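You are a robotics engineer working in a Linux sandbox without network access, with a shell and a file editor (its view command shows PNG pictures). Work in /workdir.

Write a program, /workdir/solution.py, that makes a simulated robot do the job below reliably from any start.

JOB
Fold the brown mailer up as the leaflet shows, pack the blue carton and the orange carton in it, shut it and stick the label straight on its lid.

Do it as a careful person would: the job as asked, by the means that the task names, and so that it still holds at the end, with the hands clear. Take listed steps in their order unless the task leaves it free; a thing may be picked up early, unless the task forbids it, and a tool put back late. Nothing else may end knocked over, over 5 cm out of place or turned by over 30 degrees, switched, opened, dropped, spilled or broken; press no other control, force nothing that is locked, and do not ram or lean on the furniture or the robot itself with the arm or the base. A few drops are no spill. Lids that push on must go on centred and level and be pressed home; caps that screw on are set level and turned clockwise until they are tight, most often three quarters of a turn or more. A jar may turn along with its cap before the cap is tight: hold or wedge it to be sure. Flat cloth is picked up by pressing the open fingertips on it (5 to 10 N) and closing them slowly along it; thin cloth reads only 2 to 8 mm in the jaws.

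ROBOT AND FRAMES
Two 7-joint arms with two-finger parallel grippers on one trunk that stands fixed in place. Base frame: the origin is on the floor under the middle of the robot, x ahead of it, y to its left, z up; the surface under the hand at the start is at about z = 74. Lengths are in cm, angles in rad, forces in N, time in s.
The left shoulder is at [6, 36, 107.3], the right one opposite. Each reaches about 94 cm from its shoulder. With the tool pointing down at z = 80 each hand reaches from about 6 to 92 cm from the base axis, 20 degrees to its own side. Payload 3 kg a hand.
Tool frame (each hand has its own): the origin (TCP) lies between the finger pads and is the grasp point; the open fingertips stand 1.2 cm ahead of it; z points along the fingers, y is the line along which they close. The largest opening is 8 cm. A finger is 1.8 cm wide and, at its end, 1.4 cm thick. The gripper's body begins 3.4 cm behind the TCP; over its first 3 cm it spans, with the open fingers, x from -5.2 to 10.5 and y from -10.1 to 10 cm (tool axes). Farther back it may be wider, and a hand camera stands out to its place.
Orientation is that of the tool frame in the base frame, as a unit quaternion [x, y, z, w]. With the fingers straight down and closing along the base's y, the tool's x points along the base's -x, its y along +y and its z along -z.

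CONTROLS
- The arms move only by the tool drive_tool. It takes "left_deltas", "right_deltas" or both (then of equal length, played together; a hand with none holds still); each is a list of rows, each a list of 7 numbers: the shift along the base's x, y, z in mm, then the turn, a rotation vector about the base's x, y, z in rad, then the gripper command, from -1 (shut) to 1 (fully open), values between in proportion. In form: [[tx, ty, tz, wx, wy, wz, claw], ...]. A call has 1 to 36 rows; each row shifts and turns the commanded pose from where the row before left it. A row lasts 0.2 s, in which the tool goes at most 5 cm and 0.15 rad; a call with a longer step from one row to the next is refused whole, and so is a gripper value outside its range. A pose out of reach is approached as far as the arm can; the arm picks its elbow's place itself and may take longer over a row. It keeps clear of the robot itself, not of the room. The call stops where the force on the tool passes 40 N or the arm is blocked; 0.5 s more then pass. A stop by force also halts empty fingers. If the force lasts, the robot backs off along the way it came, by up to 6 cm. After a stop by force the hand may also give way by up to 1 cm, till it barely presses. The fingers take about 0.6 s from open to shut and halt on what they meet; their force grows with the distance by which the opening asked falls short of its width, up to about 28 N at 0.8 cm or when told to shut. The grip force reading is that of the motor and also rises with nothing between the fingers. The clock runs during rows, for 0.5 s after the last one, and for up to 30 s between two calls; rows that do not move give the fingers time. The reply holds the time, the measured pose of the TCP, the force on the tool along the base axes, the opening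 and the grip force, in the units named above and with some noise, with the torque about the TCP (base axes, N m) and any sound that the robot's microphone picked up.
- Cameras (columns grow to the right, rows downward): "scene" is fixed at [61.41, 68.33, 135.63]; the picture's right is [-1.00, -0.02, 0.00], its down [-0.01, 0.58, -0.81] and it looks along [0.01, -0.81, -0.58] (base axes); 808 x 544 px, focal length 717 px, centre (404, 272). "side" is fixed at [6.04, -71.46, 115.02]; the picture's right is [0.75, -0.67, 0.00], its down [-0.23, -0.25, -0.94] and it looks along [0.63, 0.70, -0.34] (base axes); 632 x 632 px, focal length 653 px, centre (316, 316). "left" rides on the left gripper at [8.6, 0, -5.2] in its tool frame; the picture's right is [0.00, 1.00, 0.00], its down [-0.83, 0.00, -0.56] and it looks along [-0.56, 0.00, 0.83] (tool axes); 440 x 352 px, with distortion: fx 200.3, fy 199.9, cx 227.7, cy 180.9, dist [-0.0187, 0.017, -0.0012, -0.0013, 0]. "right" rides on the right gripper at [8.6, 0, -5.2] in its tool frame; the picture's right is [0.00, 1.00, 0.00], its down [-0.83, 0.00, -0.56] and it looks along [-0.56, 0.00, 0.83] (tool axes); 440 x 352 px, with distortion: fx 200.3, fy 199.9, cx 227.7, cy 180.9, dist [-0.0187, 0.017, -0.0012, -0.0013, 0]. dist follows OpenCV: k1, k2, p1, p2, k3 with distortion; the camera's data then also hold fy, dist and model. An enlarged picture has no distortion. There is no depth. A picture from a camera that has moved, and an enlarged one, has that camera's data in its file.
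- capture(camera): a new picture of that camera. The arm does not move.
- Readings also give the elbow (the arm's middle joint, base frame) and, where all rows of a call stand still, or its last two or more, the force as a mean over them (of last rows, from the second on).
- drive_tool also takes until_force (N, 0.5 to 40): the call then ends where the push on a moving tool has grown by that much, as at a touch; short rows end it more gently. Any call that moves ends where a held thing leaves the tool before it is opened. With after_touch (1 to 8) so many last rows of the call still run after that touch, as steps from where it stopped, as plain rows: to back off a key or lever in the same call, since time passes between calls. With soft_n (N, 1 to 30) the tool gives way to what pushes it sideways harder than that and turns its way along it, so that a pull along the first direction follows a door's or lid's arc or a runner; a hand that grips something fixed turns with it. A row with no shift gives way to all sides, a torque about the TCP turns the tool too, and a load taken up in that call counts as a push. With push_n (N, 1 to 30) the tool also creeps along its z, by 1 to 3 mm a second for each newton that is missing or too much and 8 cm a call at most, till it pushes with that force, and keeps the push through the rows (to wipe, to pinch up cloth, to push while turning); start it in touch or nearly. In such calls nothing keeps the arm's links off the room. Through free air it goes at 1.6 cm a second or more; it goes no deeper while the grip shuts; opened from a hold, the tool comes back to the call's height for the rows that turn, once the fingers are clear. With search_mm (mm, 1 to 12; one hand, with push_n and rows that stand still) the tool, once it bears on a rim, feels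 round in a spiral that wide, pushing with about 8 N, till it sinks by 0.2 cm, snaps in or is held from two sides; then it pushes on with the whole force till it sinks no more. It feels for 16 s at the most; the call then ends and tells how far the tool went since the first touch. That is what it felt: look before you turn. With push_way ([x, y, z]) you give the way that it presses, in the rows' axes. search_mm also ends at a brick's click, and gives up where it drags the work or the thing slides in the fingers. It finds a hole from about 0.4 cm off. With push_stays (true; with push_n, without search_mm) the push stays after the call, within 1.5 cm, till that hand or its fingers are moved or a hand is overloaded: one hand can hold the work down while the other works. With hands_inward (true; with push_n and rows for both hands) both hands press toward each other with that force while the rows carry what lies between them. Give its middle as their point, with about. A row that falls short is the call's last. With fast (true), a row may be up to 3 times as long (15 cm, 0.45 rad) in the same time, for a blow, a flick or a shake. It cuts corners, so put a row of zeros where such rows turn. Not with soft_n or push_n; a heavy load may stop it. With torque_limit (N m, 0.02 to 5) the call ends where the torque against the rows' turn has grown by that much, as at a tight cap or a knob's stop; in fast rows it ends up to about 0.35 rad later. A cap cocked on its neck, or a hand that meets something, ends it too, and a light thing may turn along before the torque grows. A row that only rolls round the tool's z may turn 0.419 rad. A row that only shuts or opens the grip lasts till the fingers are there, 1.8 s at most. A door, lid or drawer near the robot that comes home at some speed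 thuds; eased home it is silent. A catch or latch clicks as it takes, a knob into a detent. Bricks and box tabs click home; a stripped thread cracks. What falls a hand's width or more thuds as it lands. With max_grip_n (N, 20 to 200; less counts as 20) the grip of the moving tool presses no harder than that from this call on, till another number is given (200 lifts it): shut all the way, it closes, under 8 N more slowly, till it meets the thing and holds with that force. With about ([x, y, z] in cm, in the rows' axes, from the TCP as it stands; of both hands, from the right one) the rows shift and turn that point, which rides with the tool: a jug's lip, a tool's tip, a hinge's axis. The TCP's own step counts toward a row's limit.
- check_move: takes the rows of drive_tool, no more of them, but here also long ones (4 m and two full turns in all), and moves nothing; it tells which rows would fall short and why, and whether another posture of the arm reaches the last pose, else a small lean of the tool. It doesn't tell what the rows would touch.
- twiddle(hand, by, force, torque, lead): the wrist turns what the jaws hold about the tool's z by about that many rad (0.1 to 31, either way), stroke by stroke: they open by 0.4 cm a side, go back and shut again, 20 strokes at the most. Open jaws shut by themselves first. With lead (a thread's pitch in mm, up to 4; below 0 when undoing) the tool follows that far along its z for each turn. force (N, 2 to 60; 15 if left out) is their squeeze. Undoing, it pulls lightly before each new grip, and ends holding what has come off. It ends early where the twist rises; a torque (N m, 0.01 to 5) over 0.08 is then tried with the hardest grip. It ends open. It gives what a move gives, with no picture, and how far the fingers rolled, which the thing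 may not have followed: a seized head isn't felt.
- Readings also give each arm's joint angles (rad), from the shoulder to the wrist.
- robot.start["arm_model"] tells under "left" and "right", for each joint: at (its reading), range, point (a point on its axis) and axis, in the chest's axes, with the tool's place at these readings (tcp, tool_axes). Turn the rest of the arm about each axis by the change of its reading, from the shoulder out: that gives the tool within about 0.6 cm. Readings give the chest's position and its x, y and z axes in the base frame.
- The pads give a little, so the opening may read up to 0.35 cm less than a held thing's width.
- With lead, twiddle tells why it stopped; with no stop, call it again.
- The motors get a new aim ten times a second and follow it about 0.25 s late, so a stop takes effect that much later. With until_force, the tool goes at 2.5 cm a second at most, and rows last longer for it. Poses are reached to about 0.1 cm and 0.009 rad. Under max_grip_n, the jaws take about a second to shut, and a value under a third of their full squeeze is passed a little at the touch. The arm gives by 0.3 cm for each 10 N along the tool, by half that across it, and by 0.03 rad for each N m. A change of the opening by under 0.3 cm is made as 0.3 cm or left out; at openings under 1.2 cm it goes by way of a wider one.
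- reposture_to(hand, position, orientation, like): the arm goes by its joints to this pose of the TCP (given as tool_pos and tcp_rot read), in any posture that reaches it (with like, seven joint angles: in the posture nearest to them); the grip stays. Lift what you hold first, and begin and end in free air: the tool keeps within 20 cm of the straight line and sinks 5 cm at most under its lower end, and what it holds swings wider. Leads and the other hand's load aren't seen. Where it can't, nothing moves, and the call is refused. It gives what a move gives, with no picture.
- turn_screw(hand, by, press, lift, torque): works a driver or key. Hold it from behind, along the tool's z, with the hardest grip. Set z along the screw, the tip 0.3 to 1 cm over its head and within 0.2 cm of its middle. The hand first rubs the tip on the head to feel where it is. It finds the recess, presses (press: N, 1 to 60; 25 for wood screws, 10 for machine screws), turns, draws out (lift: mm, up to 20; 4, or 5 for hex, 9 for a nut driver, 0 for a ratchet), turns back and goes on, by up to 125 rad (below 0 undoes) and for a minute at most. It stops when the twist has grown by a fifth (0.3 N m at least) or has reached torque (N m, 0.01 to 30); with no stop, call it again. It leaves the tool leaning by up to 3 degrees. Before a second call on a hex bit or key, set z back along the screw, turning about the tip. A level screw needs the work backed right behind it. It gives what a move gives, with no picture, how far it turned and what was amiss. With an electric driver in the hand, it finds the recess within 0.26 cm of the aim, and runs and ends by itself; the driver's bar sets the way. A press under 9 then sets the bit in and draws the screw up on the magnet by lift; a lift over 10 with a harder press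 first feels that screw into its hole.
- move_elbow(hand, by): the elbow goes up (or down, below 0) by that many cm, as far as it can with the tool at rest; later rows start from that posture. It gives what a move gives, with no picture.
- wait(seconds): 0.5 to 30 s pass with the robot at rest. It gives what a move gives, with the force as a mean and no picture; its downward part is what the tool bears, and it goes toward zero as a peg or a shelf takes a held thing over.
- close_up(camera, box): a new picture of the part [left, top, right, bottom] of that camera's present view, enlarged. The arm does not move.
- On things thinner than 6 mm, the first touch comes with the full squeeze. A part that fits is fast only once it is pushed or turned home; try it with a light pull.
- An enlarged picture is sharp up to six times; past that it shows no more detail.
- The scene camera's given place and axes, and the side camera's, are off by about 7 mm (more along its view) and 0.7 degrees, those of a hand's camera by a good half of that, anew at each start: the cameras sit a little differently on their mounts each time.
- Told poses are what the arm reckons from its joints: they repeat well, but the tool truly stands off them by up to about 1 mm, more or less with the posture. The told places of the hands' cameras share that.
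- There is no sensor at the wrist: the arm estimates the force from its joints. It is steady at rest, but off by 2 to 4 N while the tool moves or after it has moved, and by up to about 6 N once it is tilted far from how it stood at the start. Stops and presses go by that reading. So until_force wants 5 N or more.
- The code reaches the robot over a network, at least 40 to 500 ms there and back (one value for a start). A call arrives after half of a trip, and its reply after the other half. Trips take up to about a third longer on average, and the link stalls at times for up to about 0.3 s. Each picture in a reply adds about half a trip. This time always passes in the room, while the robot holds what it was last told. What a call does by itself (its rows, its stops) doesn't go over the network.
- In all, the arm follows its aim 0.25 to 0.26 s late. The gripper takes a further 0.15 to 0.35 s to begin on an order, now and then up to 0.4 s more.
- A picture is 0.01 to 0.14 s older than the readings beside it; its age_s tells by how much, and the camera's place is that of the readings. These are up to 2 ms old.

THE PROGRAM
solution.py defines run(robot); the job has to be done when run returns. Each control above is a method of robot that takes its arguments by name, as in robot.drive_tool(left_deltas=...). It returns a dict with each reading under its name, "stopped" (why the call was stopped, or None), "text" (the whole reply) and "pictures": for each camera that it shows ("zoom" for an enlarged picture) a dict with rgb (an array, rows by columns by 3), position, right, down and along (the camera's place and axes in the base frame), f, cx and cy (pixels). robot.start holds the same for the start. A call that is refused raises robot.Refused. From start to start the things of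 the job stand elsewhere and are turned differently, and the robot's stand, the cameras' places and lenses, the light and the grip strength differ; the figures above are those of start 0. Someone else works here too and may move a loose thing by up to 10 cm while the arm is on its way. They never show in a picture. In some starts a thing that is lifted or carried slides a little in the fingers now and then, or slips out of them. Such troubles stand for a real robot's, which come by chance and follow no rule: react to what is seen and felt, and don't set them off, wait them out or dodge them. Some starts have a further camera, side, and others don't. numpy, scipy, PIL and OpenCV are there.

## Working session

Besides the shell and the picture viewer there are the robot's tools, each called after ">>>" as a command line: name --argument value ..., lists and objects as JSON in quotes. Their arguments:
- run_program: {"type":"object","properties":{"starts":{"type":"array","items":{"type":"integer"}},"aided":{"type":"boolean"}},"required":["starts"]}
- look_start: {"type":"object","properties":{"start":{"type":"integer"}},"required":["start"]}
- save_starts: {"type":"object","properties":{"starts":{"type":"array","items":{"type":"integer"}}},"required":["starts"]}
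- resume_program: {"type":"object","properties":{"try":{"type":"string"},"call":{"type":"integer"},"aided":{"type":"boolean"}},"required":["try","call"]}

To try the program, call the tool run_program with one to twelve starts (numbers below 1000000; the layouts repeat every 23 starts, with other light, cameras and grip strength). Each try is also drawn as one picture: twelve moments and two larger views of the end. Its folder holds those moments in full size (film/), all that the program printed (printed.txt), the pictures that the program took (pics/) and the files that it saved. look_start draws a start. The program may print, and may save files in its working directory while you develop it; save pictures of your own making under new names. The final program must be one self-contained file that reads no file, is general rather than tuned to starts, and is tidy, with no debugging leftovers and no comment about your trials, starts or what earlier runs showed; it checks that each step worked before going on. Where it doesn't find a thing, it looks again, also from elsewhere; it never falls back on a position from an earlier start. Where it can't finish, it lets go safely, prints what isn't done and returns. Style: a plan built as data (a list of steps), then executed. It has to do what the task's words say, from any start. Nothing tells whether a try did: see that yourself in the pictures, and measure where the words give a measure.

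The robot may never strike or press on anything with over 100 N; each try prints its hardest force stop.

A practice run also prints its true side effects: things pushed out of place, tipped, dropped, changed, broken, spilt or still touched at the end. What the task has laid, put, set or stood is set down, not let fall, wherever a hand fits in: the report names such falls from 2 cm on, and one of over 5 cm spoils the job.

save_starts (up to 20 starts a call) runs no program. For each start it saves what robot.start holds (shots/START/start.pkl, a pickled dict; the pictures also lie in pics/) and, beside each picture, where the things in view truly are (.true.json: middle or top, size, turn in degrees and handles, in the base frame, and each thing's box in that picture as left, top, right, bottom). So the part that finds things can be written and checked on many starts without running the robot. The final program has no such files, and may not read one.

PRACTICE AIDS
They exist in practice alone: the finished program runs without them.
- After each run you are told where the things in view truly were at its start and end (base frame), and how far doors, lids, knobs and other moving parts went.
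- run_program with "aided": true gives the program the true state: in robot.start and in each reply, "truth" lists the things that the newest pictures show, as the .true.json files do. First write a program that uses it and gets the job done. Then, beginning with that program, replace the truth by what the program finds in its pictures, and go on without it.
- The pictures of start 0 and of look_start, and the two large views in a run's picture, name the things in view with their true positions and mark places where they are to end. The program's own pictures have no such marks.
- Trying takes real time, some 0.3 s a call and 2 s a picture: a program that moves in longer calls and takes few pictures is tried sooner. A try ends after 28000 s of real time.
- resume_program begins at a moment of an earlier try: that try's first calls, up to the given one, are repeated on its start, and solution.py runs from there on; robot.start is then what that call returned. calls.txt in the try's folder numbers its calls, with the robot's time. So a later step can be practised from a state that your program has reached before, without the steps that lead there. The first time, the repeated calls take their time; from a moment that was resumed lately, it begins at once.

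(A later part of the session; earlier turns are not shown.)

```bash
cd /workdir && ls && cat lib.py && cat e4.py
```

```text
__pycache__
e1.py
e2.py
e3.py
e4.py
e5.py
e6.py
kin.py
lib.py
mk.sh
mon.py
ortho.py
pics
runs
shots
show.py
solution.py
start0
v
import numpy as np, time, pickle, math
from scipy.spatial.transform import Rotation as Ro, Slerp
np.set_printoptions(precision=2, suppress=True, linewidth=200)
A=lambda *v: np.array(v,float)
def unit(v): v=np.asarray(v,float); return v/np.linalg.norm(v)
def frame(z,y):
    z=unit(z); y=np.asarray(y,float); y=unit(y-z*(y@z)); return Ro.from_matrix(np.column_stack([np.cross(y,z),y,z]))
def framex(z,x):
    z=unit(z); x=np.asarray(x,float); x=unit(x-z*(x@z)); return Ro.from_matrix(np.column_stack([x,np.cross(z,x),z]))
DOWN=Ro.from_quat([0,1,0,0])
rad=np.radians
def Rz(d): return Ro.from_rotvec([0,0,rad(d)])
def Rx(d): return Ro.from_rotvec([rad(d),0,0])
def Ry(d): return Ro.from_rotvec([0,rad(d),0])
class Bot:
    def __init__(s,robot):
        s.r=robot; s.last=robot.start; s.truth={}; s.note(robot.start)
        s.cmd={h:s.pose(h) for h in('left','right')}
        s.g={h:s.last[h+'_grip_width'] for h in('left','right')}
        s.n=0; s.cams=dict(robot.start['pictures'])
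    def note(s,r):
        if 'left_tool_pos' in r: s.last=r
        for t in r.get('truth',[]) or []: s.truth[t['name'].replace('brown mailer ','')]=dict(t,t=s.last['t'])
        return r
    def pose(s,h): return np.array(s.last[h+'_tool_pos']),Ro.from_quat(s.last[h+'_tcp_rot'])
    def F(s,h): return np.array(s.last.get(h+'_mean force',s.last[h+'_ft_force']))
    def sync(s,h): s.cmd[h]=s.pose(h)
    def rows(s,h,way,v,w):
        """way: list of (pos,rot,width or None); returns list per segment of the needed rows"""
        p,R=s.cmd[h]; out=[]
        for q,Q,g in way:
            out.append(max(1,math.ceil(max(np.linalg.norm(q-p)/(v*.2),(Q*R.inv()).magnitude()/(w*.2))-1e-6))); p,R=q,Q
        return out
    def go(s,left=None,right=None,v=20,w=.7,hold=0,**kw):
        ways={h:(x if isinstance(x,list) else [x]) for h,x in(('left',left),('right',right)) if x is not None}
        for h in ways:
            p,R=s.cmd[h]; g=s.g[h]; L=[]
            for e in ways[h]:
                e=tuple(e)+(None,)*(3-len(e))
                p=p if e[0] is None else np.array(e[0],float); R=R if e[1] is None else e[1]; g=g if e[2] is None else e[2]
                L.append((p,R,g))
            ways[h]=L
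        m=max(len(x) for x in ways.values())
        for h in ways: ways[h]+= [ways[h][-1]]*(m-len(ways[h]))
        ns=np.max([s.rows(h,ways[h],v,w) for h in ways],axis=0)
        rows={}
        for h in ways:
            p,R=s.cmd[h]; rr=[]
            for n,(q,Q,g) in zip(ns,ways[h]):
                rr+=[[*map(float,(q-p)*10/n),*map(float,(Q*R.inv()).as_rotvec()/n),float(np.clip(g/4-1,-1,1))]]*int(n); p,R=q,Q
            rr+=[[0,0,0,0,0,0,rr[-1][6]]]*hold
            rows[h]=rr; s.cmd[h]=(p,R); s.g[h]=g
        N=len(rr)
        for i in range(0,N,36):
            r=s.note(s.r.drive_tool(**{h+'_deltas':rows[h][i:i+36] for h in rows},**kw)); s.n+=1
            if r['stopped']:
                print('  STOP',r['t'],r['stopped'])
                for h in ways: s.sync(h)
                break
        return r
    def one(s,h,way,**kw): return s.go(**{h:way},**kw)
    def wait(s,t=.5): s.n+=1; return s.note(s.r.wait(seconds=t))
    def cap(s,c): s.n+=1; return s.note(s.r.capture(camera=c))['pictures'][c]
    def zoom(s,c,box): s.n+=1; return s.note(s.r.close_up(camera=c,box=[int(x) for x in box]))['pictures']['zoom']
    def zoom_at(s,c,P,half):
        if c not in s.cams: s.cams[c]=s.cap(c)
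        cam=s.cams[c]
        d=np.array(P)-cam['position']; z=d@cam['along']
        u=cam['cx']+cam['f']*(d@cam['right'])/z; v=cam['cy']+cam['f']*(d@cam['down'])/z; k=cam['f']*half/z
        H,W=cam['rgb'].shape[:2]; ky=k*H/W
        return s.zoom(c,[max(0,u-k),max(0,v-ky),min(W,u+k),min(H,v+ky)])
    def st(s,tag='',hands=('left','right')):
        print(f"#{s.n} t={s.last['t']} {tag}",*[f"{h[0].upper()} p{s.pose(h)[0]} e{s.pose(h)[0]-s.cmd[h][0]} F{s.F(h)} w{s.last[h+'_grip_width']}" for h in hands])
    def tr(s,tag=''):
        m=s.truth.get('brown mailer',{})
        ab=lambda n:''.join(w[0] for w in n.split())
        print('    T',tag,m.get('centre'),m.get('yaw'),m.get('tilt'),' '.join(f"{ab(n)}={t['now']:.0f}{'' if t['t']==s.last['t'] else '?'}" for n,t in sorted(s.truth.items()) if 'now' in t))
class Box:
    def __init__(s,c,yaw): s.c=A(c[0],c[1],74.0); s.yaw=yaw; s.R=Rz(yaw)
    def P(s,*p): return s.c+s.R.apply(np.array(p[0] if len(p)==1 else p,float))
    def V(s,*p): return s.R.apply(np.array(p[0] if len(p)==1 else p,float))
def truebox(b):
    m=b.truth['brown mailer']; return Box(m['centre'],m['yaw'])
def at(P,R,tool): return np.array(P)-R.apply(np.array(tool,float))
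def chk(b,**ways):
    kw={}
    for h,way in ways.items():
        p,R=b.cmd[h]; rows=[]
        for e in way:
            q,Q=e[:2]; rows.append([*map(float,(np.array(q)-p)*10),*map(float,(Q*R.inv()).as_rotvec()),1]); p,R=np.array(q),Q
        kw[h+'_deltas']=rows
    b.n+=1
    return b.r.check_move(**kw)['text']
def run(robot):
    b=Bot(robot); b.cap('side'); B=truebox(b)
    u=B.V(0,-1,0); ax=np.cross(u,[0,0,1]); R0=frame([0,0,-1],u)
    RL=frame(B.V(.57,0,-.82),B.V(0,-1,0))
    def lp(z,y,x=-7): return at(B.P(x,y,z),RL,[-.7,0,1.15]),RL,6
    b.go(left=lp(3,1,-7.5),right=([42,-14,88],None,8)); b.go(left=lp(-.25,1,-7.5),v=4,hold=2); b.st()
    def fw(): return b.truth['front wall']['now']
    def p(a):
        R=Ro.from_rotvec(ax*rad(np.interp(a,[0,50,90,140],[-35,-35,-10,0])))*R0
        r=np.interp(a,[0,20,60],[5.1,5.0,4.3]); h=np.interp(a,[20,60],[0.2,1.0])
        C=B.P(7.5,-5.42-r*math.cos(rad(a))-.15*math.sin(rad(a)),.15+r*math.sin(rad(a))-.15*math.cos(rad(a)))
        return at(C,R,[0,4,h]),R,8
    q=p(-12); way=[(q[0]+u*3+A(0,0,8),q[1],8),(q[0]+u*3,q[1],8),q]
    t=chk(b,right=way+[p(30),p(60),p(90),p(135)]); print(t)
    b.go(right=way,hold=2); b.st(); b.cap('side')
    if np.linalg.norm(b.pose('right')[0]-q[0])>1: return
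    a0=-12
    for a in (8,15,30,45,60,75,90,105,120,135):
        r=b.go(right=[p(x) for x in np.linspace(a0,a,5)[1:]],v=5,hold=2); hi=fw(); F=b.F('right'); FL=b.F('left'); tl=b.truth['brown mailer']['tilt']
        if a in(45,105): b.zoom_at('scene',B.P(3,-6,2),16)
        if r['stopped'] or hi<a-30: print(a,hi); b.cap('side'); return
        a0=max(-12,a-65); b.go(right=[p(x) for x in np.linspace(a,a0,6)[1:]],v=8); lo=fw(); b.wait(2); 
        print(a,hi,lo,fw(),(F-b.F('right')).round(1),(FL-b.F('left')).round(1),tl,b.truth['brown mailer']['centre'])
    for t in (5,10,20): b.wait(t); print(t,fw())
    b.cap('side'); b.tr()
```

View /workdir/start0/pics/000_scene.png

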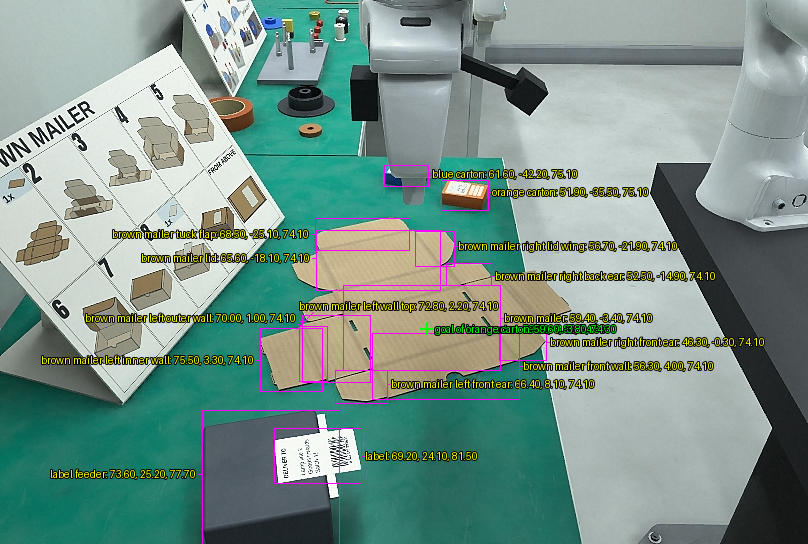

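```bash
cd /workdir && ls v pics runs; cat runs/018_start2/printed.txt; ls runs/001*/pics; cat shots/0/pics/000_scene.true.json | head -c 5000
```

```text
pics:

runs:
003_start3
004_start0
005_start0
006_start2
007_start2
008_start2
009_start2
010_start2
011_start2
012_start2
013_start2
014_start2
015_start2
016_start2
017_start2
018_start2

v:
a.png
b.png
blank.png
blank_raw.png
hand.png
leaf.png
m0.png
m1.png
#3 t=14.2  L p[49.51  5.38 75.79] e[-0.09  0.04  0.7 ] F[-2.87  2.29 19.74] w6.04 R p[ 41.9  -14.05  88.04] e[-0.1  -0.05  0.04] F[-0.26 -0.14 -0.03] w7.97
every row is in reach
#5 t=17.6  L p[49.51  5.37 75.79] e[-0.09  0.03  0.7 ] F[-2.91  1.98 20.51] w6.04 R p[ 42.89 -10.57  75.44] e[-0.12 -0.06  0.04] F[-0.57 -1.16 -0.14] w7.97
8 4.8 1.3 1.3 [-3.4 -0.6 -3.8] [-0.3  0.2  0.1] 0 [49.5, -2.3, 74.1]
15 7.0 1.3 1.3 [-2.3 -1.2 -3.3] [-0.4  0.3  0.8] 2 [49.5, -2.3, 74.1]
30 11.3 1.1 1.1 [-7.8 -2.2 -3.4] [-1.5  0.3  2.4] 5 [49.7, -2.3, 74.1]
45 15.3 2.1 2.1 [-9.1 -8.1 -1.6] [-1.6  0.7  3. ] 7 [50.2, -2.3, 74.1]
60 2.1
{"time_s": 0.0, "things": [{"name": "brown mailer", "centre": [59.4, -3.4, 74.1], "size": [17.6, 10.8, 0.3], "yaw": -157.0, "tilt": 0, "foot_top_z": [74.0, 74.3], "box": [343, 285, 500, 370]}, {"name": "blue carton", "centre": [61.6, -42.2, 75.1], "size": [4.6, 6.8, 2.2], "yaw": 76.0, "tilt": 0, "foot_top_z": [74.0, 76.2], "box": [384, 165, 428, 186]}, {"name": "brown mailer inside", "top": [59.6, -3.8, 74.3], "size": [13.2, 8.1], "yaw": -157.0}, {"name": "orange carton", "centre": [51.9, -35.5, 75.1], "size": [4.6, 6.8, 2.2], "yaw": 75.0, "tilt": 0, "foot_top_z": [74.0, 76.2], "box": [441, 180, 488, 210]}, {"name": "label", "centre": [69.2, 24.1, 81.5], "size": [5.0, 7.5, 0.0], "yaw": -77.0, "tilt": 0, "foot_top_z": [81.5, 81.6], "box": [274, 428, 361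, 483]}, {"name": "brown mailer left front ear", "centre": [66.4, 8.1, 74.1], "handles": [[68.2, 8.4, 74.1]], "moves": "turns", "axis": [0.39, -0.92, 0.0], "pivot": [64.1, 7.4, 74.1], "now": -0.0, "shut_open": [90.0, 0.0], "box": [335, 370, 387, 403]}, {"name": "brown mailer right lid wing", "centre": [56.7, -21.9, 74.1], "handles": [[55.6, -23.6, 74.1]], "moves": "turns", "axis": [-0.39, 0.92, 0.0], "pivot": [58.4, -20.9, 74.1], "now": 0.0, "shut_open": [90.0, 0.0], "box": [415, 231, 454, 266]}, {"name": "brown mailer front wall", "centre": [56.3, 4.0, 74.1], "moves": "turns", "axis": [0.92, 0.39, 0.0], "pivot": [57.3, 1.6, 74.1], "now": 0.0, "shut_open": [90.0, 0.0], "box": [372, 333, 519, 399]}, {"name": "label feeder", "centre": [73.6, 25.2, 77.7], "size": [12.0, 11.8, 7.5], "yaw": -77.0, "tilt": 0, "foot_top_z": [74.0, 81.5], "box": [202, 410, 339, 544]}, {"name": "brown mailer left outer wall", "centre": [70.0, 1.0, 74.1], "moves": "turns", "axis": [0.39, -0.92, 0.0], "pivot": [67.6, 0.0, 74.1], "now": -0.0, "shut_open": [90.0, 0.0], "box": [302, 315, 370, 382]}, {"name": "brown mailer left wall top", "centre": [72.8, 2.2, 74.1], "moves": "turns", "axis": [0.39, -0.92, 0.0], "pivot": [72.4, 2.0, 74.1], "now": 0.0, "shut_open": [90.0, 0.0], "box": [299, 326, 327, 381]}, {"name": "brown mailer right back ear", "centre": [52.5, -14.9, 74.1], "handles": [[50.6, -15.3, 74.1]], "moves": "turns", "axis": [-0.39, 0.92, 0.0], "pivot": [54.7, -14.2, 74.1], "now": 0.0, "shut_open": [90.0, 0.0], "box": [446, 263, 491, 285]}, {"name": "brown mailer tuck flap", "centre": [68.5, -25.1, 74.1], "handles": [[69.1, -26.4, 74.1]], "moves": "turns", "axis": [-0.92, -0.39, 0.0], "pivot": [67.6, -22.9, 74.1], "now": -0.0, "shut_open": [90.0, 0.0], "box": [315, 218, 409, 250]}, {"name": "brown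 mailer left inner wall", "centre": [75.5, 3.3, 74.1], "handles": [[77.2, 4.0, 74.1]], "moves": "turns", "axis": [0.39, -0.92, 0.0], "pivot": [73.1, 2.3, 74.1], "now": 0.0, "shut_open": [90.0, 0.0], "box": [260, 328, 322, 391]}, {"name": "brown mailer right front ear", "centre": [46.3, -0.3, 74.1], "handles": [[44.8, -1.4, 74.1]], "moves": "turns", "axis": [-0.39, 0.92, 0.0], "pivot": [48.4, 0.8, 74.1], "now": -0.0, "shut_open": [90.0, 0.0], "box": [499, 326, 546, 360]}, {"name": "brown mailer lid", "centre": [65.6, -18.1, 74.1], "moves": "turns", "axis": [-0.92, -0.39, 0.0], "pivot": [63.5, -13.3, 74.1], "now": -0.0, "shut_open": [90.0, 0.0], "box": [316, 230, 440, 290]}]}ls: cannot access 'runs/001*/pics': No such file or directory
```

```bash
cd /workdir && cat e5.py e6.py kin.py mon.py ortho.py
```

```text
def run(robot):
    b=Bot(robot); B=truebox(b)
    b.go(left=([45,35,105],DOWN)); b.cap('side')
    def fw(): return b.truth['front wall']['now']
    def tips():
        p,R=b.pose('right'); w=b.last['right_grip_width']/2
        return 'tips z out %.2f in %.2f'%tuple((p+R.apply([0,s*(w+.6),1.2]))[2]-74 for s in(1,-1)),b.last['right_moment'],b.last['right_grasp_force'],b.last['right_grip_width'],b.truth['brown mailer']['centre']
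    def trial(press,w1,a0,amax):
        B=truebox(b)
        u=B.V(0,-1,0); ax=np.cross(u,[0,0,1]); R0=frame([0,0,-1],u)
        w0=7.0
        R=Ro.from_rotvec(ax*rad(a0))*R0
        T=at(B.P(3,-10.8,0.3),R,[0,w0/2,1.2])
        b.go(right=(T+[0,0,3],R,w0)); b.go(right=(T-[0,0,press],R,w0),v=4,hold=2); b.st('down',['right']); print(tips())
        T=T-[0,0,press]
        b.go(right=(T,R,w1),hold=3); b.st('sq',['right']); print(tips())
        piv=np.array([0,-(b.last['right_grip_width']/2+1.2),1.2]); Pv=T+R.apply(piv)
        way=[]
        for a in np.linspace(a0,amax,7)[1:]:
            Q=Ro.from_rotvec(ax*rad(a))*R0; way.append((at(Pv,Q,piv),Q,w1))
        b.go(right=way,w=.6); print('   ',a,fw(),b.F('right').round(0),tips())
        hi=fw()
        b.zoom_at('side',B.P(3,-7,2),8); print(fw())
        b.go(right=(None,None,8),hold=3); b.go(right=(b.cmd['right'][0]+[0,0,4],None,8)); b.tr()
        b.wait(3); b.tr()
        return hi>15
    if trial(.75,5.5,-0.5,25): trial(.75,5.5,-0.5,32)
    else: trial(.85,5.0,0,25)
def chk(b,h,way,v=15,w=.6):
    p,R=b.cmd[h]; rows=[]
    for q,Q in way:
        rows.append([*map(float,(np.array(q)-p)*10),*map(float,(Q*R.inv()).as_rotvec()),1]); p,R=np.array(q),Q
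    return b.r.check_move(**{h+'_deltas':rows})['text']
def run(robot):
    b=Bot(robot)
    b.go(left=([50,40,105],DOWN))
    R0=frame([0,0,-1],[-1,0,0])
    for name,R in(('camR',R0),('camL',Rz(180)*R0)):
      for x in (42,50):
        for y in (-10,):
          for t in (30,50,70,90):
            Q=Ry(-t)*R
            print(name,x,y,t,chk(b,'right',[([x,y,90],Ro.concatenate([DOWN,R]).mean()),([x,y,90],R),([x,y,76],Q)])[:200])
    for x in (42,50):
      for t in (50,70,90):
        print('camUp',x,t,chk(b,'right',[([x,-10,90],DOWN),([x,-10,76],Ry(-t)*DOWN)])[:200])
    Q=Ry(-50)*R0
    b.go(right=([42,-10,90],R0)); print(b.last['right_joint angles'])
    r=b.go(right=([42,-10,80],Q)); print(r['text'][-700:])
import numpy as np, pickle
from scipy.spatial.transform import Rotation as Ro
_S=pickle.load(open('/workdir/shots/0/start.pkl','rb'))
MODEL=_S['arm_model']; CH=np.array([0,0.02,107.29])
def rot(a,t):
    K=np.array([[0,-a[2],a[1]],[a[2],0,-a[0]],[-a[1],a[0],0]]); return np.eye(3)+np.sin(t)*K+(1-np.cos(t))*K@K
class Kin:
    def __init__(s,h):
        m=MODEL[h]; s.at=np.array(m['at']); s.rng=np.array(m['range']); s.pt=np.array(m['point'])+CH
        s.ax=np.array(m['axis']); s.ax/=np.linalg.norm(s.ax,axis=1)[:,None]; s.tcp=np.array(m['tcp'])+CH; s.R0=np.array(m['tool_axes']).T
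    def fk(s,q):
        R=np.eye(3); t=np.zeros(3); P=[];X=[]
        for i in range(7):
            P.append(R@s.pt[i]+t); X.append(R@s.ax[i]); r=rot(s.ax[i],q[i]-s.at[i])
            t=t+R@(s.pt[i]-r@s.pt[i]); R=R@r
        return R@s.tcp+t,R@s.R0,np.array(P),np.array(X)
    def ik(s,p,R,q,n=60,center=0.0):
        R=R.as_matrix(); q=np.array(q,float); mid=s.rng.mean(1); half=(s.rng[:,1]-s.rng[:,0])/2
        for i in range(n):
            tp,tR,P,X=s.fk(q); e=np.r_[(p-tp)/30,Ro.from_matrix(R@tR.T).as_rotvec()]
            if np.linalg.norm(e)<1e-4 and center==0: break
            J=np.vstack([np.cross(X,tp-P).T/30,X.T]); Jp=J.T@np.linalg.inv(J@J.T+1e-4*np.eye(6))
            d=Jp@e; g=-((q-mid)/half)**5*center; d=d+g-Jp@(J@g)
            d*=min(1,.4/max(1e-9,np.abs(d).max())); q=np.clip(q+d,s.rng[:,0],s.rng[:,1])
        tp,tR,P,X=s.fk(q)
        return q,np.linalg.norm(p-tp)+30*Ro.from_matrix(R@tR.T).magnitude()
    def margin(s,q): return np.minimum(q-s.rng[:,0],s.rng[:,1]-q)
import sys,glob
from PIL import Image,ImageDraw
# mon.py run [from] [to] [cols] [width] [filter]
d=sorted(glob.glob(f'runs/{int(sys.argv[1]):03d}_*'))[0]
a=[int(x) for x in sys.argv[2:6]]+[0,9999,4,420][len(sys.argv[2:6]):]
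flt=sys.argv[6] if len(sys.argv)>6 else ''
fs=[f for f in sorted(glob.glob(d+'/pics/*.png'),key=lambda f:int(f.split('/')[-1].split('_')[0])) if max(1,a[0])<=int(f.split('/')[-1].split('_')[0])<=a[1] and flt in f]
W=a[3]; ims=[]
for f in fs:
    im=Image.open(f).convert('RGB'); im=im.resize((W,int(W*im.height/im.width)),Image.LANCZOS); ImageDraw.Draw(im).text((3,3),f.split('/')[-1][:-4],fill=(255,0,255)); ims.append(im)
H=max(i.height for i in ims); C=a[2]
M=Image.new('RGB',(W*min(C,len(ims)),H*((len(ims)+C-1)//C)))
for i,im in enumerate(ims): M.paste(im,((i%C)*W,(i//C)*H))
M.save('v/a.png'); print(M.size,len(ims))
import json,numpy as np,cv2
from PIL import Image
def load(p):
    c=json.load(open(p+'.json')); c={k:(np.array(v) if isinstance(v,list) else v) for k,v in c.items()}
    c['rgb']=np.array(Image.open(p+'.png').convert('RGB')); return c
def proj(c,P):
    d=P-c['position']; z=d@c['along']; x=d@c['right']/z; y=d@c['down']/z
    if 'dist' in c:
        k1,k2,p1,p2,k3=c['dist']; r=x*x+y*y; k=1+k1*r+k2*r*r+k3*r**3
        x,y=x*k+2*p1*x*y+p2*(r+2*x*x), y*k+p1*(r+2*y*y)+2*p2*x*y
    return np.stack([c['cx']+c['f']*x,c['cy']+c.get('fy',c['f'])*y],-1)
def ortho(c,O,ex,ey,xr,yr,s,grid=1,off=0.5):
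    xs=np.arange(xr[0],xr[1],1/s)+.5/s; ys=np.arange(yr[1],yr[0],-1/s)-.5/s
    X,Y=np.meshgrid(xs,ys); P=O+X[...,None]*ex+Y[...,None]*ey
    uv=(proj(c,P)-off).astype(np.float32)
    im=cv2.remap(c['rgb'],uv[...,0],uv[...,1],cv2.INTER_CUBIC)
    H,W=c['rgb'].shape[:2]
    ok=(uv[...,0]>1)&(uv[...,0]<W-2)&(uv[...,1]>1)&(uv[...,1]<H-2)
    return im,ok
def grid(im,xr,yr,s,g=1,lab=2):
    o=im.copy()
    for x in np.arange(np.ceil(xr[0]),xr[1],g):
        u=int(round((x-xr[0])*s)); cv2.line(o,(u,0),(u,im.shape[0]),(255,0,0) if x%5==0 else (255,255,0),1)
    for y in np.arange(np.ceil(yr[0]),yr[1],g):
        v=int(round((yr[1]-y)*s)); cv2.line(o,(0,v),(im.shape[1],v),(255,0,0) if y%5==0 else (255,255,0),1)
    im=cv2.addWeighted(im,.7,o,.3,0)
    for x in np.arange(np.ceil(xr[0]),xr[1],1):
        if x%lab==0: cv2.putText(im,str(int(x)),(int((x-xr[0])*s)-5,12),0,.4,(255,0,255),1)
    for y in np.arange(np.ceil(yr[0]),yr[1],1):
        if y%lab==0: cv2.putText(im,str(int(y)),(0,int((yr[1]-y)*s)+4),0,.4,(255,0,255),1)
    return im
```

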